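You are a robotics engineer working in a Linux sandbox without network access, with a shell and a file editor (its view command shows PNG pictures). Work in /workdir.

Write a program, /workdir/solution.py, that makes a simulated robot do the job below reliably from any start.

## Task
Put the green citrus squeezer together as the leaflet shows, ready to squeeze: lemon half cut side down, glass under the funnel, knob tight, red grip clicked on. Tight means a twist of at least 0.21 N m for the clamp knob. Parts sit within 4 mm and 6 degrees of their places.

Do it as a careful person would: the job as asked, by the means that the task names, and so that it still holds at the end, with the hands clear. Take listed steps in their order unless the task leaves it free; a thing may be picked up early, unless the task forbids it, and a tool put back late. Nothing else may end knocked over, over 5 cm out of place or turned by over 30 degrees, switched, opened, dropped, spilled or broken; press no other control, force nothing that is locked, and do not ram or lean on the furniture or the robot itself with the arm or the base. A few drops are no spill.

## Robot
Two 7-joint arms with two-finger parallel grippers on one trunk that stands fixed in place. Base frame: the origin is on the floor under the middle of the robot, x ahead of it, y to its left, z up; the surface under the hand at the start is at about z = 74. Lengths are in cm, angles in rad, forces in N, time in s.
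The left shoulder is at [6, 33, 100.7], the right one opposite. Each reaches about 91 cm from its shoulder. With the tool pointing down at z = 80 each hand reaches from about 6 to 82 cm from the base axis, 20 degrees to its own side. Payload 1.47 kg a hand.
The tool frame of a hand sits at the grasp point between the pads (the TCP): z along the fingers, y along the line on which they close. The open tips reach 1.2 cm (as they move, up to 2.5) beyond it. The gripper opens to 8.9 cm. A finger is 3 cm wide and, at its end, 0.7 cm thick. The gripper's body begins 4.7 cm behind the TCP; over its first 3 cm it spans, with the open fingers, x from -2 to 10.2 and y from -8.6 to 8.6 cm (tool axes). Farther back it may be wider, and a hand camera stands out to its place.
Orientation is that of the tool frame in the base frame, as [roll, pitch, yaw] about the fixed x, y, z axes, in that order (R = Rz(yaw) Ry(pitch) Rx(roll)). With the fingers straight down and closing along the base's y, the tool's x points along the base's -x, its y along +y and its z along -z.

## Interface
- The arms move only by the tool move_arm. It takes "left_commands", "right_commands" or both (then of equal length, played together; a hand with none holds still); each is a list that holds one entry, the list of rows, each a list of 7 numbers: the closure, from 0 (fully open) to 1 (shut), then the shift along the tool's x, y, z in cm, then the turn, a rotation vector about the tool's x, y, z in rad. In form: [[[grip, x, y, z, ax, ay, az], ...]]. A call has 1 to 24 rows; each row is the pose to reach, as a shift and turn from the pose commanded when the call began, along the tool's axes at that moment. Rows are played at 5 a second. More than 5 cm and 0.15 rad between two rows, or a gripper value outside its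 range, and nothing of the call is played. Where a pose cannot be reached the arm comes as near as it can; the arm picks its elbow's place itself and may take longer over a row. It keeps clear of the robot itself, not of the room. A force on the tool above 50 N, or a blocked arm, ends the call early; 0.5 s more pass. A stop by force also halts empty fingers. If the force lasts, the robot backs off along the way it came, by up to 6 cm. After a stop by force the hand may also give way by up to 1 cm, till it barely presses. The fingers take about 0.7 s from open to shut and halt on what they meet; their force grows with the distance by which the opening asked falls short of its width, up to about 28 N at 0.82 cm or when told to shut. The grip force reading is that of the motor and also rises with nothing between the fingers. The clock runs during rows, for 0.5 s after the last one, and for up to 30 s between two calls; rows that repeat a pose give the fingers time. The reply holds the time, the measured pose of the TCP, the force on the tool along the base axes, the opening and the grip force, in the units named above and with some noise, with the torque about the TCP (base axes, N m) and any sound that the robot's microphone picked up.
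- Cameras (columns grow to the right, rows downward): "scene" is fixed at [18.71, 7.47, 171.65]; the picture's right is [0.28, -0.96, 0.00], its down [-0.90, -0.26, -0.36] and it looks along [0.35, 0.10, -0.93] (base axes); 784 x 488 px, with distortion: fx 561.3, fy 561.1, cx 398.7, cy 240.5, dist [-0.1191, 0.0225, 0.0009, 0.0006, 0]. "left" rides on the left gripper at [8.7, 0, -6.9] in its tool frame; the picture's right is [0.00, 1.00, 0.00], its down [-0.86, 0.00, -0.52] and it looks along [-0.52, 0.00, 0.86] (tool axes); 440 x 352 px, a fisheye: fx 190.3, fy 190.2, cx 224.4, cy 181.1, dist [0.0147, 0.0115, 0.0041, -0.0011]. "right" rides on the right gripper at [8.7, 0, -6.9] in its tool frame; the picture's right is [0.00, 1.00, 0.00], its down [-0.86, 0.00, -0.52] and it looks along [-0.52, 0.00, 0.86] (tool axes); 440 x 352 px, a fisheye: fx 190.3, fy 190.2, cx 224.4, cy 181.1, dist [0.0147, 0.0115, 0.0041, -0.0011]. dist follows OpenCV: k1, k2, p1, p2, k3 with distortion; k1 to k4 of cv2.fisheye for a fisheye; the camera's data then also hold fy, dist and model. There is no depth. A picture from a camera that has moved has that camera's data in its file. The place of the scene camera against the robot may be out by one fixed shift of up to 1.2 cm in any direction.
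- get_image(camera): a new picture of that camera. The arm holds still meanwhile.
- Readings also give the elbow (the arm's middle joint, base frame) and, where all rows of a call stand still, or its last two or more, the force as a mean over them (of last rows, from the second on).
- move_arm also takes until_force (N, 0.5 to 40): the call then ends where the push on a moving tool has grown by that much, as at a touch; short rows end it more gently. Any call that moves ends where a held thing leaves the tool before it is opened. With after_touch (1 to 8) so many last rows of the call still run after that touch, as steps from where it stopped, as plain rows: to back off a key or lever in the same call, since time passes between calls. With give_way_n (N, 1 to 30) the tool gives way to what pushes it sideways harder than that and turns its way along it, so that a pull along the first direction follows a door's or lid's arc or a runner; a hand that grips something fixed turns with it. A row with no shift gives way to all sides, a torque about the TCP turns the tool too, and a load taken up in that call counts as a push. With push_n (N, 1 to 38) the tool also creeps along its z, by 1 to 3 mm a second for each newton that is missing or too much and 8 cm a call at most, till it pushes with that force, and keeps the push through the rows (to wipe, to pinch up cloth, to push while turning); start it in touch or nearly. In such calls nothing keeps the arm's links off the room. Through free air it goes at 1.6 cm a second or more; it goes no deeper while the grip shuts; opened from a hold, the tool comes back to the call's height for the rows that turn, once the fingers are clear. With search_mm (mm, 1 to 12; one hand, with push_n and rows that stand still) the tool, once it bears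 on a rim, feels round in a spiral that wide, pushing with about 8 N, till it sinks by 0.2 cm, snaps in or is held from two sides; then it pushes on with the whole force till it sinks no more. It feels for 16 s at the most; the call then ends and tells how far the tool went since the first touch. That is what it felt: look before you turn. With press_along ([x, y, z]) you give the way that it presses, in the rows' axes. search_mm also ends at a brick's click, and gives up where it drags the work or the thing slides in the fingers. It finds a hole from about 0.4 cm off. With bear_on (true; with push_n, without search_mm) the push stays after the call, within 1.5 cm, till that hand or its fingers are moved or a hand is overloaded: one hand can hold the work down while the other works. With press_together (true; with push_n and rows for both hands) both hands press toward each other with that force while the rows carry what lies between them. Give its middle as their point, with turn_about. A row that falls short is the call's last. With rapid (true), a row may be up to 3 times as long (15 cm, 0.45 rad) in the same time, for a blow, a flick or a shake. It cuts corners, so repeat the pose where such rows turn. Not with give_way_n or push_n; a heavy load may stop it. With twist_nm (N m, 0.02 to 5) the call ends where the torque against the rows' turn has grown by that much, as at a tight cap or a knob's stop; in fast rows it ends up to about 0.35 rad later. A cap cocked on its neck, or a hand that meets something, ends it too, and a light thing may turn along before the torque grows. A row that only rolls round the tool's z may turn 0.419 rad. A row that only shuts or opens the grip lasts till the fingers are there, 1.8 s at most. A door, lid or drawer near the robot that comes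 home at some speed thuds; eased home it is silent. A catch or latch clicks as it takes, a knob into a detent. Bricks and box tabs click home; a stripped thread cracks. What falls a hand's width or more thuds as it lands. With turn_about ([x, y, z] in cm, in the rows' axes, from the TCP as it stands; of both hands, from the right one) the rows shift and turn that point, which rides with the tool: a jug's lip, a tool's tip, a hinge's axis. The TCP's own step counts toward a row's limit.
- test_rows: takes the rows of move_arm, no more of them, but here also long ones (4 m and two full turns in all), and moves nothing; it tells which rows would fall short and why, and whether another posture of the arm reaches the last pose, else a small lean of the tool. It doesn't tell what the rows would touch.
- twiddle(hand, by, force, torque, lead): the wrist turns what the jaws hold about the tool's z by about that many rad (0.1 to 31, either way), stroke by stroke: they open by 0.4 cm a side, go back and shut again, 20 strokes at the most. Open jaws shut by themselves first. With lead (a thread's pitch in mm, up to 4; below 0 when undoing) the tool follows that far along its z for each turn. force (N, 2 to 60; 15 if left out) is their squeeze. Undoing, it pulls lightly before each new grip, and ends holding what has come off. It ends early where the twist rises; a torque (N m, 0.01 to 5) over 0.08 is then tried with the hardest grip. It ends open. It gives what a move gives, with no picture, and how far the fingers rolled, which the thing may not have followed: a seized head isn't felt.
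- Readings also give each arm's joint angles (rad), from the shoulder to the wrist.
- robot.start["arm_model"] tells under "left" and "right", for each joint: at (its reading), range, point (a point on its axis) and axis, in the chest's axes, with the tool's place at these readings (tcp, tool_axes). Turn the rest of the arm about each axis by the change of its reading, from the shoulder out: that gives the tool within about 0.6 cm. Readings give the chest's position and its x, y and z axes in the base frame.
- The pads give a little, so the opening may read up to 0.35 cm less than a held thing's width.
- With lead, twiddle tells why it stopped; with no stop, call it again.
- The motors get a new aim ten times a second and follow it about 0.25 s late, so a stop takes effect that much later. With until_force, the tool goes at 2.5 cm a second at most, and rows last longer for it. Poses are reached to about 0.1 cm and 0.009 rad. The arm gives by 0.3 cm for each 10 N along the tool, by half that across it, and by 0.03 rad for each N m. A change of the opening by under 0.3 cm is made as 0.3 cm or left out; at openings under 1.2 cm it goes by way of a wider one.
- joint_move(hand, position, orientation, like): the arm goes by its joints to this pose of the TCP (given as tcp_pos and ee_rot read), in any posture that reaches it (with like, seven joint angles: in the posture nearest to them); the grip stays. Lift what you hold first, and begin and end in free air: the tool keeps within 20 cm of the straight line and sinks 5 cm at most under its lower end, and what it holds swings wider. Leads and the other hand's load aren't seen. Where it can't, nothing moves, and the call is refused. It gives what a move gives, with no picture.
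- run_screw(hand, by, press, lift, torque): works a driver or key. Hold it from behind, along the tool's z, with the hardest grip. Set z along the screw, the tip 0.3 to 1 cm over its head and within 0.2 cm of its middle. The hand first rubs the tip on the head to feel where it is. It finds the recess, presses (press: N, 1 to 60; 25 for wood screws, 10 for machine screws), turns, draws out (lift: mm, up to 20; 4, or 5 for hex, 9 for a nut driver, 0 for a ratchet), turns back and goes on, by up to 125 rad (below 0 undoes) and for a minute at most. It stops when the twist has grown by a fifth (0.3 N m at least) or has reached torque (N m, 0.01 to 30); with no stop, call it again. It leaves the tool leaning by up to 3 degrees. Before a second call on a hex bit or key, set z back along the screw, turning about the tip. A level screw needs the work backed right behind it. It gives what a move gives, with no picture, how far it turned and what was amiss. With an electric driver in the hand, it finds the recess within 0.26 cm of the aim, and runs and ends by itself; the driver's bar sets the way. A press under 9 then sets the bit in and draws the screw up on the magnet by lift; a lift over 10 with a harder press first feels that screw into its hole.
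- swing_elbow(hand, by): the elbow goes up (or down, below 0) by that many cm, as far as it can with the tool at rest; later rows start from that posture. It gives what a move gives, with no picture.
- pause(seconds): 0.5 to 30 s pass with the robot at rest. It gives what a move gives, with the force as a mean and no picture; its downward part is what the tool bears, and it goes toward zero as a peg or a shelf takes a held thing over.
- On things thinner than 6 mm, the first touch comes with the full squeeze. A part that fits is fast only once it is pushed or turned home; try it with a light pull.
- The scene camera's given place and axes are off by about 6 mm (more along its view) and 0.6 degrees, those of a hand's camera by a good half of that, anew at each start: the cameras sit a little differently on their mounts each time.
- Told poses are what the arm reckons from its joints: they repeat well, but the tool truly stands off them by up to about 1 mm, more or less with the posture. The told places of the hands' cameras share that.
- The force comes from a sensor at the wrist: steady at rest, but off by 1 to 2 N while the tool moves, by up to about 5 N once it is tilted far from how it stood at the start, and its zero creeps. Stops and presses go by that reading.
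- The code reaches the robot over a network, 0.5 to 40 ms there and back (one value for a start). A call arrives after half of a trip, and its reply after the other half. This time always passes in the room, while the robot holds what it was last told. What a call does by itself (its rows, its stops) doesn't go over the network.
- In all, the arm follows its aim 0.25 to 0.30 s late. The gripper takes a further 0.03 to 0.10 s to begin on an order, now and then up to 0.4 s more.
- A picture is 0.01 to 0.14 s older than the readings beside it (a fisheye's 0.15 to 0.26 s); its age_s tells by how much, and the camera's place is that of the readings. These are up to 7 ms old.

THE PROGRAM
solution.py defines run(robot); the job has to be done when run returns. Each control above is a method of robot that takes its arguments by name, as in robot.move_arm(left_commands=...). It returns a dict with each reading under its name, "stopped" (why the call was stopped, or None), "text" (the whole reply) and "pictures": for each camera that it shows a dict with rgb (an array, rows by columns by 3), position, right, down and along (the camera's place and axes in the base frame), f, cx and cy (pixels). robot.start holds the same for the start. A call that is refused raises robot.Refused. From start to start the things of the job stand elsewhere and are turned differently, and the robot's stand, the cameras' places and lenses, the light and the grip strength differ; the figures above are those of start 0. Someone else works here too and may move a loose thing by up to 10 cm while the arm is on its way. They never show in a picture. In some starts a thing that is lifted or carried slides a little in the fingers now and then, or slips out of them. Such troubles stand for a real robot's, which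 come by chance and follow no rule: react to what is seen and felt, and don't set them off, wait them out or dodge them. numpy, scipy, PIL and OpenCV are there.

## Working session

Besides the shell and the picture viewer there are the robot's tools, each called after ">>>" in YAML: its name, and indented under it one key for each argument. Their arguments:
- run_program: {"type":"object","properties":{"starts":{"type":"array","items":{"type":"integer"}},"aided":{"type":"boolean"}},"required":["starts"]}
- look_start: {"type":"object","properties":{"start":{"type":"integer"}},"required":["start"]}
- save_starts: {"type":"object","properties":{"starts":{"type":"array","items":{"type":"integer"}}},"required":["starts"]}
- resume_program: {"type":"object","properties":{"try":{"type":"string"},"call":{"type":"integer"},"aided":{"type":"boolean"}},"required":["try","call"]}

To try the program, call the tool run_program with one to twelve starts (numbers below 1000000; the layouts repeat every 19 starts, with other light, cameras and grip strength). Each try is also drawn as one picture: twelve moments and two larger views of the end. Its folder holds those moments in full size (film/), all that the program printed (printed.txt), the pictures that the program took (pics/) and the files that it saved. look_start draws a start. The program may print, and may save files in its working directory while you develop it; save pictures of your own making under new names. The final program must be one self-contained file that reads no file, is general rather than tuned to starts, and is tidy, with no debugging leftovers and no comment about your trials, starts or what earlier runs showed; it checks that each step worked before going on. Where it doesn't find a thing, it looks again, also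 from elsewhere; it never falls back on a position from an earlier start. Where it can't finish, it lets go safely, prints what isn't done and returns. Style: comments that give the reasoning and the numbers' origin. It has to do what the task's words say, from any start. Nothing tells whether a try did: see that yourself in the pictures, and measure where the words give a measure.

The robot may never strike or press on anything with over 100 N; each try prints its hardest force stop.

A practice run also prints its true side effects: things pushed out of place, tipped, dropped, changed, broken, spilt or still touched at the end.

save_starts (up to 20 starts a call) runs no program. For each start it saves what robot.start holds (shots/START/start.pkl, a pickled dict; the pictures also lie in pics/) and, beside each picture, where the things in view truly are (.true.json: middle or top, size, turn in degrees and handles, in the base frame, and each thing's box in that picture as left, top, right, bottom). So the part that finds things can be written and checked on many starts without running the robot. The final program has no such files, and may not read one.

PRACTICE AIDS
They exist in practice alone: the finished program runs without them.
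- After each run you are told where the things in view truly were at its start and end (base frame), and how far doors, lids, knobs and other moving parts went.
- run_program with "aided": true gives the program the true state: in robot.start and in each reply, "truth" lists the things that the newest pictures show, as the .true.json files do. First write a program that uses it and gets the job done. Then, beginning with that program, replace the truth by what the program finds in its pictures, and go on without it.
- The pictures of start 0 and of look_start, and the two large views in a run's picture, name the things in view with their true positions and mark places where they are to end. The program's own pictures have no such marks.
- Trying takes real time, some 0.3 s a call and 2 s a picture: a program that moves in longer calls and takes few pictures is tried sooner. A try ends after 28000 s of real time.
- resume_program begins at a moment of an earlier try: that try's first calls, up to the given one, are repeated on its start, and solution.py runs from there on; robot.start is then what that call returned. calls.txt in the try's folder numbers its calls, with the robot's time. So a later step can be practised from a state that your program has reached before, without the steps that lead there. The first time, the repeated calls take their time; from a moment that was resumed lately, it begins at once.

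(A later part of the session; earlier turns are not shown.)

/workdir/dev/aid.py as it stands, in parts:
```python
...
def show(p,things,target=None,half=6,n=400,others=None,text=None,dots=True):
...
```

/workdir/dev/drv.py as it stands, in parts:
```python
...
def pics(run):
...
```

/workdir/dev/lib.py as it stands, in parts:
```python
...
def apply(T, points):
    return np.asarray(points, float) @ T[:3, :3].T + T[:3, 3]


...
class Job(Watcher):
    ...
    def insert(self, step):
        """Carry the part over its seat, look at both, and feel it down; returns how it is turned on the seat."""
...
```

>>> run_program:
  starts: [79,80,81,82,83]
  aided: true

```text
start 79: the program ran to its end; ended at 1555 s after 929 calls; force stops 0; side effects: none; picture: runs/037_start79/film.png
truly, at the start (base frame, cm): squeezer stand middle [65.0, 10.1, 85.8], turned -102.0 degrees; drip dish middle [46.9, 1.6, 74.7], turned -159.0 degrees; juice glass middle [73.0, 25.7, 76.8], turned 48.0 degrees; spacer sleeve middle [69.3, 40.7, 76.4], turned 77.0 degrees; spacer sleeve middle [77.9, 5.0, 76.4], turned -6.0 degrees; funnel bracket middle [58.7, 31.0, 74.9], turned -148.0 degrees; juice funnel middle [48.5, 15.7, 76.2], turned 55.0 degrees; round strainer middle [77.7, -6.9, 74.8], turned 9.0 degrees; small lemon half middle [62.4, -8.0, 75.7], turned -30.0 degrees; squeezer head middle [48.5, -9.6, 78.1], turned 67.0 degrees; lever rod middle [76.8, -18.2, 74.7], turned 91.0 degrees; clamp knob middle [47.9, -21.9, 75.0], turned -169.0 degrees; lever grip middle [68.4, -20.4, 75.2], turned -175.0 degrees; crank knob middle [51.2, 50.5, 75.6], turned -90.0 degrees
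truly, at the end (base frame, cm): squeezer stand middle [65.4, 10.0, 85.8], turned -103.0 degrees; drip dish middle [63.9, 10.3, 76.1], turned -113.0 degrees; juice glass middle [63.9, 10.4, 78.5], turned 80.0 degrees; spacer sleeve middle [69.9, 8.9, 87.8], turned 2.0 degrees; spacer sleeve middle [70.0, 8.9, 81.2], turned -81.0 degrees; funnel bracket middle [65.7, 9.9, 84.5], turned -103.0 degrees; juice funnel middle [64.0, 10.3, 84.4], turned -124.0 degrees; round strainer middle [64.1, 10.3, 86.7], turned 35.0 degrees; small lemon half middle [64.1, 10.3, 87.8], turned 1.0 degrees; squeezer head middle [66.0, 9.3, 94.3], turned -104.0 degrees; lever rod middle [66.9, 6.5, 101.0], turned 74.0 degrees; clamp knob middle [69.9, 8.9, 97.2], turned -117.0 degrees; lever grip middle [69.1, 6.0, 106.8], turned -108.0 degrees; crank knob middle [51.2, 50.5, 75.6], turned -90.0 degrees; mill paddle middle [50.2, 61.0, 78.7], turned -90.0 degrees; crown nut middle [60.2, 50.5, 74.8], turned -90.0 degrees
215 5strainer the strainer not where expected None []
DONE 1554.6 cpu 70

start 80: the program ran to its end; ended at 1180 s after 552 calls; force stops 0; side effects: none; picture: runs/037_start80/film.png
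truly, at the start (base frame, cm): squeezer stand middle [58.2, 10.0, 85.8], turned -90.0 degrees; drip dish middle [47.4, 25.4, 74.7], turned -173.0 degrees; juice glass middle [46.1, 38.1, 76.8], turned -153.0 degrees; spacer sleeve middle [44.7, 8.7, 76.4], turned -152.0 degrees; spacer sleeve middle [59.8, 27.0, 76.4], turned 40.0 degrees; funnel bracket middle [59.6, 39.2, 74.9], turned -142.0 degrees; juice funnel middle [70.7, 25.5, 76.2], turned 16.0 degrees; round strainer middle [63.8, -23.7, 74.8], turned -134.0 degrees; small lemon half middle [70.2, -2.9, 75.7], turned 158.0 degrees; squeezer head middle [73.3, 11.2, 78.1], turned -39.0 degrees; lever rod middle [59.8, -9.7, 74.7], turned 99.0 degrees; clamp knob middle [41.9, -3.6, 75.0], turned -178.0 degrees; lever grip middle [72.0, -11.5, 75.2], turned -61.0 degrees
truly, at the end (base frame, cm): squeezer stand middle [58.2, 10.1, 85.8], turned -90.0 degrees; drip dish middle [56.7, 10.1, 76.1], turned 173.0 degrees; juice glass middle [56.8, 10.1, 78.5], turned 177.0 degrees; spacer sleeve middle [63.0, 10.1, 81.2], turned -107.0 degrees; spacer sleeve middle [62.9, 10.1, 87.8], turned 144.0 degrees; funnel bracket middle [58.5, 10.1, 84.5], turned -90.0 degrees; juice funnel middle [56.8, 10.1, 84.4], turned -135.0 degrees; round strainer middle [56.7, 10.0, 86.7], turned -46.0 degrees; small lemon half middle [56.6, 10.2, 87.8], turned 156.0 degrees; squeezer head middle [59.0, 9.5, 94.3], turned -91.0 degrees; lever rod middle [60.5, 7.1, 101.0], turned 89.0 degrees; clamp knob middle [62.9, 10.1, 97.2], turned 29.0 degrees; lever grip middle [62.8, 7.0, 106.8], turned -92.0 degrees; crank knob middle [46.2, 55.5, 75.6], turned -90.0 degrees; mill paddle middle [45.2, 66.0, 78.7], turned -90.0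 degrees; crown nut middle [55.2, 55.5, 74.8], turned -90.0 degrees
DONE 1180.3 cpu 59

start 81: the program ran to its end; ended at 1176 s after 553 calls; force stops 1, the hardest at 50 N; side effects: none; picture: runs/037_start81/film.png
truly, at the start (base frame, cm): squeezer stand middle [55.5, 7.0, 85.8], turned -1.0 degrees; drip dish middle [38.6, 15.3, 74.7], turned 151.0 degrees; juice glass middle [38.3, 4.3, 76.8], turned 176.0 degrees; spacer sleeve middle [63.9, -5.6, 76.4], turned -36.0 degrees; spacer sleeve middle [67.7, 5.4, 76.4], turned -52.0 degrees; funnel bracket middle [49.8, 36.4, 74.9], turned -102.0 degrees; juice funnel middle [60.1, 22.8, 76.2], turned 78.0 degrees; round strainer middle [35.6, -11.8, 74.8], turned 139.0 degrees; small lemon half middle [38.7, -21.8, 75.7], turned 167.0 degrees; squeezer head middle [53.5, -16.2, 78.1], turned 85.0 degrees; lever rod middle [57.8, -28.2, 74.7], turned 81.0 degrees; clamp knob middle [36.1, -2.7, 75.0], turned -116.0 degrees; lever grip middle [69.9, -18.2, 75.2], turned -104.0 degrees
truly, at the end (base frame, cm): squeezer stand middle [55.2, 7.3, 85.8], turned -4.0 degrees; drip dish middle [55.1, 5.7, 76.1], turned -139.0 degrees; juice glass middle [55.1, 5.7, 78.5], turned 142.0 degrees; spacer sleeve middle [55.6, 12.0, 87.8], turned -56.0 degrees; spacer sleeve middle [55.6, 12.0, 81.2], turned -56.0 degrees; funnel bracket middle [55.2, 7.6, 84.5], turned -4.0 degrees; juice funnel middle [55.1, 5.8, 84.4], turned -92.0 degrees; round strainer middle [55.1, 5.7, 86.7], turned -46.0 degrees; small lemon half middle [55.1, 5.9, 87.8], turned 57.0 degrees; squeezer head middle [55.8, 8.0, 94.3], turned -4.0 degrees; lever rod middle [58.4, 9.3, 101.0], turned 101.0 degrees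; clamp knob middle [55.5, 11.9, 97.2], turned 18.0 degrees; lever grip middle [58.5, 11.6, 106.8], turned -95.0 degrees; mill paddle middle [40.2, 56.0, 78.7], turned -90.0 degrees; crank knob middle [41.2, 45.5, 75.6], turned -90.0 degrees; thumb nut middle [50.2, 52.0, 74.6], turned -90.0 degrees
126 3bracket the bracket not where expected None []
232 6lemon the lemon not where expected None []
DONE 1175.9 cpu 63

start 82: the program ran to its end; ended at 1197 s after 574 calls; force stops 0; side effects: none; picture: runs/037_start82/film.png
truly, at the start (base frame, cm): squeezer stand middle [53.7, 10.1, 85.8], turned -86.0 degrees; drip dish middle [41.7, 45.8, 74.7], turned -154.0 degrees; juice glass middle [37.2, 22.9, 76.8], turned 176.0 degrees; spacer sleeve middle [48.9, 25.6, 76.4], turned -32.0 degrees; spacer sleeve middle [65.7, 17.0, 76.4], turned 166.0 degrees; funnel bracket middle [61.5, 40.0, 74.9], turned -27.0 degrees; juice funnel middle [59.2, 26.6, 76.2], turned -24.0 degrees; round strainer middle [39.4, 7.6, 74.8], turned 0.0 degrees; small lemon half middle [52.6, -11.3, 75.7], turned -15.0 degrees; squeezer head middle [53.2, -2.6, 78.1], turned 88.0 degrees; lever rod middle [61.4, -14.2, 74.7], turned 65.0 degrees; clamp knob middle [36.6, -19.7, 75.0], turned -129.0 degrees; lever grip middle [39.3, -1.1, 75.2], turned -81.0 degrees
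truly, at the end (base frame, cm): squeezer stand middle [62.6, 8.3, 85.8], turned -87.0 degrees; drip dish middle [61.1, 8.2, 76.1], turned 112.0 degrees; juice glass middle [61.1, 7.9, 78.5], turned 60.0 degrees; spacer sleeve middle [67.3, 8.5, 87.8], turned 108.0 degrees; spacer sleeve middle [67.3, 8.5, 81.2], turned 169.0 degrees; funnel bracket middle [62.9, 8.3, 84.5], turned -87.0 degrees; juice funnel middle [61.1, 8.1, 84.4], turned 84.0 degrees; round strainer middle [61.1, 8.0, 86.7], turned 31.0 degrees; small lemon half middle [61.1, 8.2, 87.8], turned -13.0 degrees; squeezer head middle [63.4, 7.7, 94.3], turned -87.0 degrees; lever rod middle [65.0, 5.3, 101.0], turned 89.0 degrees; clamp knob middle [67.3, 8.5, 97.2], turned -102.0 degrees; lever grip middle [67.3, 5.4, 106.8], turned 101.0 degrees; crank knob middle [41.2, 60.5, 75.6], turned -90.0 degrees; crown nut middle [50.2, 60.5, 74.8], turned -90.0 degrees; mill paddle middle [40.2, 71.0, 78.7], turned -90.0 degrees
16 survey the stand not where expected
153 3bracket the bracket not where expected None []
DONE 1196.7 cpu 67

start 83: the program ran to its end; ended at 1233 s after 565 calls; force stops 0; side effects: none; picture: runs/037_start83/film.png
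truly, at the start (base frame, cm): squeezer stand middle [65.0, 16.5, 85.8], turned 85.0 degrees; drip dish middle [36.9, 29.6, 74.7], turned 174.0 degrees; juice glass middle [37.5, 48.1, 76.8], turned -103.0 degrees; spacer sleeve middle [44.9, 11.3, 76.4], turned 56.0 degrees; spacer sleeve middle [67.1, 28.6, 76.4], turned 8.0 degrees; funnel bracket middle [61.7, 46.0, 74.9], turned 125.0 degrees; juice funnel middle [46.8, 28.6, 76.2], turned 89.0 degrees; round strainer middle [46.3, 3.1, 74.8], turned -107.0 degrees; small lemon half middle [69.1, 0.3, 75.7], turned -122.0 degrees; squeezer head middle [36.6, -20.4, 78.1], turned 24.0 degrees; lever rod middle [56.2, -8.1, 74.7], turned 71.0 degrees; clamp knob middle [39.0, -8.3, 75.0], turned 64.0 degrees; lever grip middle [45.7, -6.7, 75.2], turned -60.0 degrees
truly, at the end (base frame, cm): squeezer stand middle [64.9, 16.5, 85.8], turned 85.0 degrees; drip dish middle [66.4, 16.3, 76.1], turned 124.0 degrees; juice glass middle [66.4, 16.3, 78.5], turned -3.0 degrees; spacer sleeve middle [60.2, 16.9, 87.8], turned 96.0 degrees; spacer sleeve middle [60.3, 16.9, 81.2], turned 2.0 degrees; funnel bracket middle [64.6, 16.5, 84.5], turned 85.0 degrees; juice funnel middle [66.4, 16.3, 84.4], turned 68.0 degrees; round strainer middle [66.4, 16.3, 86.7], turned 98.0 degrees; small lemon half middle [66.3, 16.4, 87.8], turned 53.0 degrees; squeezer head middle [64.2, 17.2, 94.3], turned 85.0 degrees; lever rod middle [62.9, 19.7, 101.0], turned -80.0 degrees; clamp knob middle [60.3, 16.9, 97.2], turned -59.0 degrees; lever grip middle [60.6, 20.0, 106.8], turned 97.0 degrees; mill paddle middle [40.2, 71.0, 78.7], turned -90.0 degrees; cup deck middle [55.7, -60.8, 75.7], turned -90.0 degrees; thumb nut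 middle [50.2, 72.5, 74.6], turned -90.0 degrees
69 0dish the funnel not where expected None []
DONE 1233.2 cpu 71
```

```bash
cd /workdir && grep "== state" runs/037_start79/notes.txt | awk '{print $6,$8}' | tr '\n' ';'; echo; grep -n "force on the tool" runs/037_start81/notes.txt | grep -v "as much as was asked" | cut -c1-300; grep "knob \|opened" runs/037_start79/notes.txt | grep -v near | cut -c1-150 | head -60; grep -B8 -A1 "state 2 " runs/037_start82/notes.txt | cut -c1-150
```

```text
0 55;1 81;2 101;3 128;4 169;5 197;6 263;7 293;8 314;9 354;10 836;11 876;12 925;
16:  66 p20     187      >> move_arm {'stopped': 'stopped in row 6 (left hand): the force on the tool passed its limit at 50 N (the readings are from after the stop); the commanded pose is now the measured one', 'stops so far': '1, the hardest at 50 N', 'stopped in row 6 (left hand)': 'the force 
  55 p18     159 found stand leaflet lemon sleeve knob strainer bracket funnel grip sleeve dish head rod glass other
 367 p90     874 reach knob left 3 16 [49.10 -17.30 82.69] tilt 36.27 cost 3.46
 368 p91     874 hover knob 0.66 [-0.11 -0.04 -0.00 | 0.0 -0.0 0.9]
 372 p91     882 closed knob 3.17 27.80
 385 p95     896 knob 0.00 0.48 [0.06 0.04 0.17 0.03] 0.78 [0.90 0.00 0.40] true-mine [-0.17 0.10 -0.06] yaw -110.0 tilt 0
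 391 p95     904    opened 1.08 0.04
 394 p97     906 knob 0.79 0.54 [-0.06 0.02 0.05 0.03] 0.81 [0.60 0.00 0.10] true-mine [-0.01 0.08 -0.09] yaw -172.0 tilt 0
 400 p97     913    opened 1.89 -0.02
 403 p99     915 knob 0.79 0.51 [-0.01 0.03 0.00 -0.00] 0.79 [0.90 -0.10 0.00] true-mine [-0.00 0.05 -0.07] yaw 142.0 tilt 0
 409 p99     923    opened 2.69 0.02
 412 p101    925 knob 0.79 0.50 [0.00 0.03 0.01 0.01] 0.79 [1.00 -0.30 0.00] true-mine [-0.01 0.02 -0.07] yaw 95.0 tilt 0
 418 p101    932    opened 3.50 0.01
 421 p103    934 knob 0.79 0.54 [0.02 -0.02 0.00 -0.00] 0.78 [1.10 -0.20 0.30] true-mine [-0.03 0.04 -0.06] yaw 49.0 tilt 0
 427 p103    942    opened 4.31 0.01
 430 p105    944 knob 0.79 0.50 [0.00 -0.01 -0.00 0.01] 0.76 [0.90 -0.20 0.10] true-mine [-0.03 0.05 -0.04] yaw 3.0 tilt 0
 436 p105    952    opened 5.11 -0.02
 439 p107    954 knob 0.79 0.52 [-0.01 -0.01 -0.01 0.00] 0.73 [1.10 0.20 0.30] true-mine [-0.02 0.06 -0.11] yaw -43.0 tilt 0
 445 p107    961    opened 5.79 0.02
 448 p109    963 knob 0.79 0.50 [-0.01 0.00 -0.00 -0.01] 0.71 [0.90 0.00 0.10] true-mine [-0.01 0.06 -0.09] yaw -82.0 tilt 0
 454 p109    970    opened 6.60 0.01
 457 p111    972 knob 0.79 0.55 [0.00 -0.01 -0.00 0.02] 0.69 [0.60 0.30 0.20] true-mine [-0.01 0.07 -0.07] yaw -129.0 tilt 0
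 463 p111    978    opened 7.42 0.01
 466 p113    981 knob 0.79 0.55 [0.03 -0.00 0.02 -0.02] 0.70 [1.00 -0.20 0.10] true-mine [-0.04 0.07 -0.08] yaw -176.0 tilt 0
 472 p113    988    opened 8.23 0.03
 475 p115    990 knob 0.79 0.54 [0.00 0.04 0.01 0.00] 0.69 [1.10 -0.30 0.00] true-mine [-0.04 0.02 -0.07] yaw 138.0 tilt 0
 481 p115    998    opened 9.04 0.00
 484 p117   1000 knob 0.79 0.52 [0.01 -0.03 -0.02 0.03] 0.66 [1.00 -0.20 0.30] true-mine [-0.05 0.05 -0.04] yaw 91.0 tilt 0
 490 p117   1006    opened 9.84 -0.02
 493 p119   1008 knob 0.79 0.55 [-0.03 0.01 0.00 -0.10] 0.65 [1.20 -0.30 0.10] true-mine [-0.02 0.05 -0.13] yaw 46.0 tilt 0
 499 p119   1015    opened 10.51 0.00
 502 p121   1018 knob 0.79 0.53 [0.02 -0.00 -0.02 0.01] 0.62 [1.30 -0.10 0.30] true-mine [-0.03 0.05 -0.10] yaw 7.0 tilt 0
 508 p121   1025    opened 11.32 0.02
 511 p123   1027 knob 0.79 0.55 [0.01 0.01 0.00 0.05] 0.61 [1.30 -0.10 0.20] true-mine [-0.05 0.04 -0.09] yaw -38.0 tilt 0
 517 p123   1034    opened 12.13 0.01
 520 p125   1036 knob 0.79 0.55 [0.02 0.07 0.01 0.03] 0.61 [1.30 0.20 0.20] true-mine [-0.07 -0.03 -0.09] yaw -85.0 tilt 0
 526 p125   1043    opened 12.94 0.02
 529 p127   1045 knob 0.79 0.54 [0.00 -0.06 0.01 0.04] 0.60 [1.00 0.10 0.20] true-mine [-0.07 0.03 -0.08] yaw -131.0 tilt 0
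 535 p127   1052    opened 13.74 -0.00
 538 p129   1054 knob 0.79 0.53 [0.01 -0.03 -0.02 -0.00] 0.57 [1.20 0.00 0.10] true-mine [-0.08 0.06 -0.05] yaw -177.0 tilt 0
 544 p129   1062    opened 14.56 0.07
 547 p131   1064 knob 0.79 0.53 [-0.01 0.05 -0.01 -0.03] 0.55 [1.60 0.00 0.00] true-mine [-0.06 0.01 -0.03] yaw 136.0 tilt 0
 553 p131   1071    opened 15.24 0.02
 556 p133   1073 knob 0.79 0.53 [0.01 -0.02 -0.01 -0.02] 0.53 [1.20 -0.10 0.20] true-mine [-0.07 0.03 -0.11] yaw 97.0 tilt 0
 562 p133   1080    opened 16.05 0.02
 565 p135   1082 knob 0.79 0.50 [0.02 -0.00 0.02 0.01] 0.53 [1.30 -0.20 -0.10] true-mine [-0.09 0.03 -0.11] yaw 51.0 tilt 0
 571 p135   1089    opened 16.86 0.02
 574 p137   1091 knob 0.79 0.55 [-0.01 0.01 -0.00 -0.03] 0.51 [1.40 -0.20 -0.10] true-mine [-0.07 0.02 -0.09] yaw 4.0 tilt 0
 580 p137   1099    opened 17.67 -0.06
 583 p139   1101 knob 0.79 0.49 [-0.01 -0.01 -0.01 0.02] 0.49 [1.50 -0.40 0.10] true-mine [-0.07 0.03 -0.07] yaw -42.0 tilt 0
 589 p139   1108    opened 18.48 0.02
 592 p141   1110 knob 0.79 0.53 [-0.02 -0.01 -0.01 -0.12] 0.46 [0.60 -0.40 0.00] true-mine [-0.05 0.04 -0.04] yaw -89.0 tilt 0
 598 p141   1117    opened 19.01 0.02
 601 p143   1119 knob 0.79 0.51 [0.02 -0.04 0.01 0.04] 0.46 [1.30 0.00 0.10] true-mine [-0.07 0.08 -0.04] yaw -119.0 tilt 0
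 607 p143   1126    opened 19.95 -0.03
 610 p145   1128 knob 0.79 0.51 [0.00 0.01 0.00 0.05] 0.44 [1.00 -0.30 -0.20] true-mine [-0.07 0.06 -0.12] yaw -173.0 tilt 0
 616 p145   1135    opened 20.76 -0.01
 619 p147   1137 knob 0.79 0.54 [-0.00 0.01 -0.02 -0.03] 0.40 [0.80 0.00 -0.10] true-mine [-0.06 0.05 -0.08] yaw 141.0 tilt 0
 625 p147   1144    opened 21.43 0.01
 628 p149   1146 knob 0.79 0.57 [0.01 0.03 0.03 0.05] 0.41 [0.90 -0.20 -0.30] true-mine [-0.08 0.02 -0.09] yaw 103.0 tilt 0
 634 p149   1153    opened 22.38 0.01
 102 p32     259        true-mine [0.05 -0.01 0.09] yaw 176.0 tilt 0
 105 p33     268 hold 71.33 71.87 [-0.00 -0.00 0.01 | 0.0 -0.0 0.0] [-0.01 -0.00 0.01]
 105 p33     268        true-mine [-0.06 0.02 0.05] yaw 59.0 tilt 0
 105 p33     268 stand 0.16 0.65 294.22 [-0.15 0.25 -0.02]
 108 p33     272      >> move_arm {'stopped': "stopped in row 9 (right hand): the force on the tool changed by as much as was asked; the commanded pos
 108 p33     272 lowered 0.28 [-0.40 -0.20 0.00]
 111 p34     275 seated 1 0.52 [0.05 -0.13 0.06] 0.00
 111 p34     275        true-mine [-0.04 -0.04 0.21] yaw 59.0 tilt 4 | stand true-mine [-0.15 0.27 -0.24] yaw -87.0 tilt 0
 111 p34     275 == state 2 call 111 cpu 41
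 114 p34     287 reach sleeve left 1 16 [65.70 22.37 83.60] tilt 41.83 cost 0.43
```

```bash
cd /workdir && sed -n 1,24p runs/037_start81/notes.txt | cut -c1-220; echo; grep -v "  near" runs/037_start82/notes.txt | sed -n 1,34p | cut -c1-170; grep "seated\|stand " runs/037_start82/notes.txt | cut -c1-150| head -30; grep -v "  near" runs/037_start79/notes.txt | grep -A14 "reach knob" | cut -c1-150
```

```text
  37 p12      94 calibrated [0.70 0.66 0.65 0.64 0.66 0.67 0.67 0.70]
  48 p16     147 found stand leaflet sleeve dish sleeve bracket funnel head rod lemon knob strainer grip glass other
  48 p16     147 == state 0 call 48 cpu 32
  51 p16     162 reach dish left 7 8 [38.64 15.07 83.02] tilt 0.24 cost 0.86
  52 p17     162 hover dish 0.73 [-0.08 0.11 0.02 | -0.0 0.0 0.0]
  52 p17     162        true-mine [0.02 0.05 0.05] yaw 151.0 tilt 0
  52 p17     162   near knob 0.00 0.00
  52 p17     162   near glass 0.53 55.72
  52 p17     162   near stand 0.70 259.61
  56 p17     171 closed dish 5.92 28.40
  60 p19     174 hold 92.29 93.69 [-0.01 0.00 -0.01 | -0.0 0.4 0.0] [-0.00 0.00 -0.01]
  60 p19     174        true-mine [0.03 0.02 0.09] yaw 151.0 tilt 0
  63 p20     184 hold 77.94 93.32 [0.06 -0.00 0.04 | -0.0 -1.7 0.0] [0.00 -0.00 0.04]
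  63 p20     184        true-mine [0.05 -0.00 0.10] yaw -135.0 tilt 0
  63 p20     184 stand 0.42 0.61 233.50 [-0.10 0.07 0.01]
  66 p20     187      >> move_arm {'stopped': 'stopped in row 6 (left hand): the force on the tool passed its limit at 50 N (the readings are from after the stop); the commanded pose is now the measured one', 'stops so f
  66 p20     187 lowered -0.03 [0.20 0.20 -0.60]
  67 p20     188      >> move_arm {'stops so far': '1, the hardest at 50 N'}
  68 p20     190      >> move_arm {'stops so far': '1, the hardest at 50 N'}
  69 p21     190 seated 1 0.65 [0.01 0.01 0.06] 0.00
  69 p21     190        true-mine [-0.05 -0.03 -0.02] yaw -136.0 tilt 0 | stand true-mine [0.01 0.05 -0.29] yaw -1.0 tilt 0
  69 p21     190 == state 1 call 69 cpu 36
  70 p21     194      >> move_arm {'stops so far': '1, the hardest at 50 N'}
  70 p21     194 reach glass left 7 8 [38.27 4.24 86.36] tilt 0.23 cost 0.39

  16 p4       36 TROUBLE the stand not where expected
  48 p16     112 calibrated [0.64 0.73 0.71 0.71 0.69 0.72 0.67 0.71]
  70 p24     188 found stand leaflet lemon sleeve sleeve head dish funnel knob strainer grip bracket glass rod other
  70 p24     188 == state 0 call 70 cpu 37
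  72 p24     207 reach dish left 7 8 [41.82 45.59 83.01] tilt 0.31 cost 0.84
  73 p25     207 hover dish 0.68 [-0.03 0.11 0.00 | -0.0 0.0 0.0]
  73 p25     207        true-mine [-0.11 0.07 0.04] yaw -154.0 tilt 0
  77 p25     216 closed dish 5.95 28.00
  81 p27     218 hold 85.31 85.91 [0.01 -0.00 -0.01 | -0.0 -0.1 -0.0] [0.01 -0.00 -0.01]
  81 p27     218        true-mine [-0.08 0.16 0.00] yaw -154.0 tilt 0
  84 p28     226 hold 97.60 106.81 [-0.02 0.00 -0.04 | 0.0 1.3 -0.0] [0.02 0.00 -0.04]
  84 p28     226        true-mine [0.11 0.18 0.02] yaw 105.0 tilt 0
  84 p28     226 stand 0.39 0.61 219.50 [0.04 -0.06 0.01]
  87 p28     230      >> move_arm {'stopped': "stopped in row 6 (left hand): the force on the tool changed by as much as was asked; the commanded pose now lies on the row
  87 p28     230 lowered 0.06 [0.00 -0.40 0.80]
  90 p29     233 seated 1 0.62 [-0.02 -0.14 0.05] 0.00
  90 p29     233        true-mine [0.06 0.16 0.23] yaw 111.0 tilt 4 | stand true-mine [-0.15 0.27 -0.24] yaw -87.0 tilt 0
  90 p29     233 == state 1 call 90 cpu 38
  93 p29     248 reach glass right 7 8 [37.17 22.80 86.44] tilt 0.38 cost 0.55
  94 p30     248 hover glass 0.57 [0.07 -0.03 0.00 | 0.0 0.0 0.0]
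  94 p30     248        true-mine [-0.01 0.07 0.06] yaw 176.0 tilt 0
  98 p30     256 closed glass 5.04 27.30
 102 p32     259 hold 70.32 70.66 [0.01 -0.00 -0.01 | 0.0 0.0 0.0] [0.01 -0.00 -0.01]
 102 p32     259        true-mine [0.05 -0.01 0.09] yaw 176.0 tilt 0
 105 p33     268 hold 71.33 71.87 [-0.00 -0.00 0.01 | 0.0 -0.0 0.0] [-0.01 -0.00 0.01]
 105 p33     268        true-mine [-0.06 0.02 0.05] yaw 59.0 tilt 0
 105 p33     268 stand 0.16 0.65 294.22 [-0.15 0.25 -0.02]
 108 p33     272      >> move_arm {'stopped': "stopped in row 9 (right hand): the force on the tool changed by as much as was asked; the commanded pose now lies on the ro
 108 p33     272 lowered 0.28 [-0.40 -0.20 0.00]
 111 p34     275 seated 1 0.52 [0.05 -0.13 0.06] 0.00
 111 p34     275        true-mine [-0.04 -0.04 0.21] yaw 59.0 tilt 4 | stand true-mine [-0.15 0.27 -0.24] yaw -87.0 tilt 0
 111 p34     275 == state 2 call 111 cpu 41
 114 p34     287 reach sleeve left 1 16 [65.70 22.37 83.60] tilt 41.83 cost 0.43
 115 p35     287 hover sleeve 0.65 [-0.02 0.01 -0.01 | -0.0 0.0 -0.0]
  16 p4       36 TROUBLE the stand not where expected
  70 p24     188 found stand leaflet lemon sleeve sleeve head dish funnel knob strainer grip bracket glass rod other
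  84 p28     226 stand 0.39 0.61 219.50 [0.04 -0.06 0.01]
  90 p29     233 seated 1 0.62 [-0.02 -0.14 0.05] 0.00
  90 p29     233        true-mine [0.06 0.16 0.23] yaw 111.0 tilt 4 | stand true-mine [-0.15 0.27 -0.24] yaw -87.0 tilt 0
 105 p33     268 stand 0.16 0.65 294.22 [-0.15 0.25 -0.02]
 111 p34     275 seated 1 0.52 [0.05 -0.13 0.06] 0.00
 111 p34     275        true-mine [-0.04 -0.04 0.21] yaw 59.0 tilt 4 | stand true-mine [-0.15 0.27 -0.24] yaw -87.0 tilt 0
 115 p35     287   near stand 0.54 219.94
 125 p38     301 stand 0.47 0.65 242.67 [-0.12 0.19 0.02]
 135 p39     329 seated 1 0.81 [-0.21 0.13 0.01] 0.00
 135 p39     329        true-mine [-0.18 0.18 -0.04] yaw 169.0 tilt 0 | stand true-mine [-0.15 0.27 -0.24] yaw -87.0 tilt 0
 143 p42     346 restand 3 0.65 [-0.22 0.16 -0.01]
 173 p50     407 stand 0.51 0.67 88.11 [-0.15 0.05 -0.01]
 181 p51     426 seated 1 0.60 [-0.03 0.03 -0.14] 0.00
 181 p51     426        true-mine [0.12 0.09 -0.14] yaw -87.0 tilt 2 | stand true-mine [0.07 0.11 -0.25] yaw -87.0 tilt 0
 184 p52     434   near stand 0.76 105.00
 195 p55     453 stand 0.46 0.66 257.62 [0.15 0.07 0.00]
 201 p56     462 seated 1 0.70 [0.12 -0.11 -0.21] 3.05
 201 p56     462        true-mine [0.09 -0.01 -0.02] yaw 84.0 tilt 2 | stand true-mine [0.07 0.11 -0.25] yaw -87.0 tilt 0
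 222 p62     506 stand 0.42 0.67 265.46 [0.14 -0.01 0.00]
 234 p63     518 seated 1 0.78 [-0.13 -0.08 0.08] 2.21
 241 p65     537 seated 3 0.66 [-0.04 0.03 0.15] 2.78
 241 p65     537        true-mine [-0.01 0.15 0.16] yaw 31.0 tilt 2 | stand true-mine [0.07 0.11 -0.25] yaw -87.0 tilt 0
 243 p66     541   near stand 0.82 76.17
 256 p69     560 stand 0.74 0.79 188.26 [-0.06 -0.05 -0.01]
 262 p70     566 seated 1 0.75 [-0.14 -0.08 0.14] 0.00
 269 p72     588 seated 3 0.70 [-0.03 -0.01 0.04] 0.00
 269 p72     588        true-mine [-0.02 0.08 0.23] yaw -13.0 tilt 2 | stand true-mine [0.07 0.11 -0.25] yaw -87.0 tilt 0
 284 p76     624 stand 0.57 0.65 143.53 [0.12 0.05 -0.00]
 367 p90     874 reach knob left 3 16 [49.10 -17.30 82.69] tilt 36.27 cost 3.46
 368 p91     874 hover knob 0.66 [-0.11 -0.04 -0.00 | 0.0 -0.0 0.9]
 368 p91     874        true-mine [0.04 0.10 0.03] yaw -169.0 tilt 0
 372 p91     882 closed knob 3.17 27.80
 376 p93     884 hold 37.99 38.17 [-0.00 0.00 -0.01 | -0.0 0.2 0.0] [0.01 0.00 -0.01]
 376 p93     884        true-mine [0.01 0.11 0.19] yaw -169.0 tilt 0
 379 p94     891 hold 32.88 40.08 [0.08 0.00 0.05 | -0.0 -1.9 0.0] [0.00 0.00 0.06]
 379 p94     891        true-mine [-0.11 0.05 0.17] yaw -110.0 tilt 0
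 379 p94     891 stand 0.55 0.64 77.34 [0.00 0.10 -0.00]
 382 p94     894      >> move_arm {'stopped': "stopped in row 8 (left hand): the force on the tool changed by as much as was asked; the commanded pose
 382 p94     894 lowered 0.51 [0.90 0.00 0.60]
 385 p95     896 knob 0.00 0.48 [0.06 0.04 0.17 0.03] 0.78 [0.90 0.00 0.40] true-mine [-0.17 0.10 -0.06] yaw -110.0 tilt 0
 389 p95     902    twist 1.08 0.01 3.17 0 [-1.80 -3.00 2.10]
 391 p95     904    opened 1.08 0.04
 394 p97     906 knob 0.79 0.54 [-0.06 0.02 0.05 0.03] 0.81 [0.60 0.00 0.10] true-mine [-0.01 0.08 -0.09] yaw -172.0 tilt 0
```

```bash
cd /workdir && export OMP_NUM_THREADS=1 OPENBLAS_NUM_THREADS=1 && python3 - <<'EOF'
import sys; sys.path.insert(0,'/workdir/dev')
from drv import *
for run in ('037_start82','037_start81','037_start79'):
    b,P=pics(run); last=None
    for n,p in P.items():
        t=[(t['centre'],t['yaw']) for t in p.truth if 'stand' in t['name']]
        if t and t[0]!=last and n<100: print(run,n,p.tag,p.call,t); last=t[0]
b,P=pics('037_start82')
st=[t for t in P[29].things if t.kind=='stand'][0]
c=apply(st.pose,(CUP_AXIS,0,1.5))
cv2.imwrite('/workdir/v/q.png',np.hstack([show(P[n],[st],target=c,half=5,n=400,dots=d) for n,d in ((28,True),(29,False),(33,False))]))
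EOF
grep -h -A1 "seated 1" runs/0{26,28,33,37}_*/notes.txt | grep -B1 "true-mine" | grep -v "^--" | paste - - | awk '{print}' | grep -o "true-mine [^|]*| stand true-mine [^y]*" | head -0
for r in runs/0{26,28,33,37}_*; do grep -B1 "== state 1 " $r/notes.txt | head -1 | cut -c20-140; done
```

```text
037_start82 1 survey 9 [([53.7, 10.1, 85.8], -86.0)]
037_start82 2 survey 11 [([59.5, 8.4, 85.8], -87.0)]
037_start82 3 survey 14 [([62.5, 7.6, 85.8], -86.0)]
037_start82 29 0dish 90 [([62.3, 7.8, 85.8], -87.0)]
037_start82 90 9knob 341 [([62.4, 7.8, 85.8], -87.0)]
037_start82 96 9knob 374 [([62.5, 8.0, 85.8], -89.0)]
037_start81 1 survey 8 [([55.5, 7.0, 85.8], -1.0)]
037_start81 71 8head 288 [([55.2, 7.3, 85.8], -4.0)]
037_start79 1 survey 8 [([65.0, 10.1, 85.8], -102.0)]
037_start79 85 8head 347 [([65.2, 9.9, 85.8], -102.0)]
     true-mine [-0.03 -0.03 0.02] yaw 152.0 tilt 0 | stand true-mine [0.06 0.01 -0.25] yaw -87.0 tilt 0
     true-mine [0.04 -0.05 -0.08] yaw -113.0 tilt 0 | stand true-mine [-0.06 -0.04 -0.35] yaw -97.0 tilt 0
     true-mine [-0.07 -0.13 0.04] yaw -121.0 tilt 0 | stand true-mine [0.01 -0.13 -0.23] yaw 173.0 tilt 0
     true-mine [-0.03 -0.01 0.03] yaw 159.0 tilt 0 | stand true-mine [-0.01 0.01 -0.24] yaw -102.0 tilt 0
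     true-mine [-0.04 -0.12 -0.03] yaw 157.0 tilt 0 | stand true-mine [-0.06 -0.21 -0.30] yaw -90.0 tilt 0
     true-mine [0.01 0.09 -0.05] yaw 15.0 tilt 0 | stand true-mine [0.07 -0.02 -0.32] yaw -1.0 tilt 0
     true-mine [0.08 0.08 -0.03] yaw 89.0 tilt 0 | stand true-mine [-0.03 0.09 -0.30] yaw -86.0 tilt 0
     true-mine [0.12 0.09 0.04] yaw -150.0 tilt 0 | stand true-mine [0.03 -0.05 -0.23] yaw 85.0 tilt 0
     true-mine [0.14 -0.03 -0.03] yaw 94.0 tilt 0 | stand true-mine [0.03 -0.05 -0.30] yaw -93.0 tilt 0
     true-mine [0.21 -0.01 0.19] yaw 42.0 tilt 5 | stand true-mine [-0.06 -0.03 -0.28] yaw 168.0 tilt 0
     true-mine [0.19 -0.06 -0.04] yaw 164.0 tilt 0 | stand true-mine [0.08 0.04 -0.31] yaw -90.0 tilt 0
     true-mine [0.04 -0.11 -0.03] yaw 112.0 tilt 0 | stand true-mine [0.03 0.02 -0.30] yaw -83.0 tilt 0
     true-mine [0.05 -0.07 0.00] yaw 76.0 tilt 0 | stand true-mine [0.06 0.03 -0.27] yaw -101.0 tilt 0
     true-mine [0.03 0.02 -0.03] yaw 141.0 tilt 0 | stand true-mine [-0.05 -0.08 -0.30] yaw 93.0 tilt 0
     true-mine [0.02 -0.07 0.05] yaw -12.0 tilt 0 | stand true-mine [0.02 0.02 -0.22] yaw -97.0 tilt 0
     true-mine [-0.04 -0.03 -0.05] yaw 7.0 tilt 0 | stand true-mine [0.04 -0.01 -0.32] yaw -160.0 tilt 0
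     true-mine [-0.09 0.09 0.02] yaw 52.0 tilt 0 | stand true-mine [0.01 0.07 -0.25] yaw -82.0 tilt 0
     true-mine [0.11 -0.09 0.01] yaw -56.0 tilt 0 | stand true-mine [-0.00 -0.07 -0.26] yaw -91.0 tilt 0
     true-mine [-0.03 0.03 0.06] yaw 120.0 tilt 0 | stand true-mine [-0.04 -0.06 -0.21] yaw -90.0 tilt 0
     true-mine [-0.06 -0.08 -0.03] yaw 67.0 tilt 0 | stand true-mine [-0.06 -0.07 -0.30] yaw -97.0 tilt 0
     true-mine [-0.06 0.03 0.00] yaw -106.0 tilt 0 | stand true-mine [-0.06 0.03 -0.27] yaw 173.0 tilt 0
     true-mine [0.01 -0.05 0.05] yaw 123.0 tilt 0 | stand true-mine [0.02 0.01 -0.22] yaw 85.0 tilt 0
     true-mine [0.07 -0.03 0.02] yaw -112.0 tilt 0 | stand true-mine [-0.00 -0.00 -0.25] yaw -102.0 tilt 0
     true-mine [0.05 -0.01 -0.04] yaw 173.0 tilt 0 | stand true-mine [0.03 -0.10 -0.31] yaw -90.0 tilt 0
     true-mine [-0.05 -0.03 -0.02] yaw -136.0 tilt 0 | stand true-mine [0.01 0.05 -0.29] yaw -1.0 tilt 0
     true-mine [0.06 0.16 0.23] yaw 111.0 tilt 4 | stand true-mine [-0.15 0.27 -0.24] yaw -87.0 tilt 0
     true-mine [-0.00 -0.08 0.08] yaw 124.0 tilt 0 | stand true-mine [0.10 -0.02 -0.19] yaw 85.0 tilt 0
```

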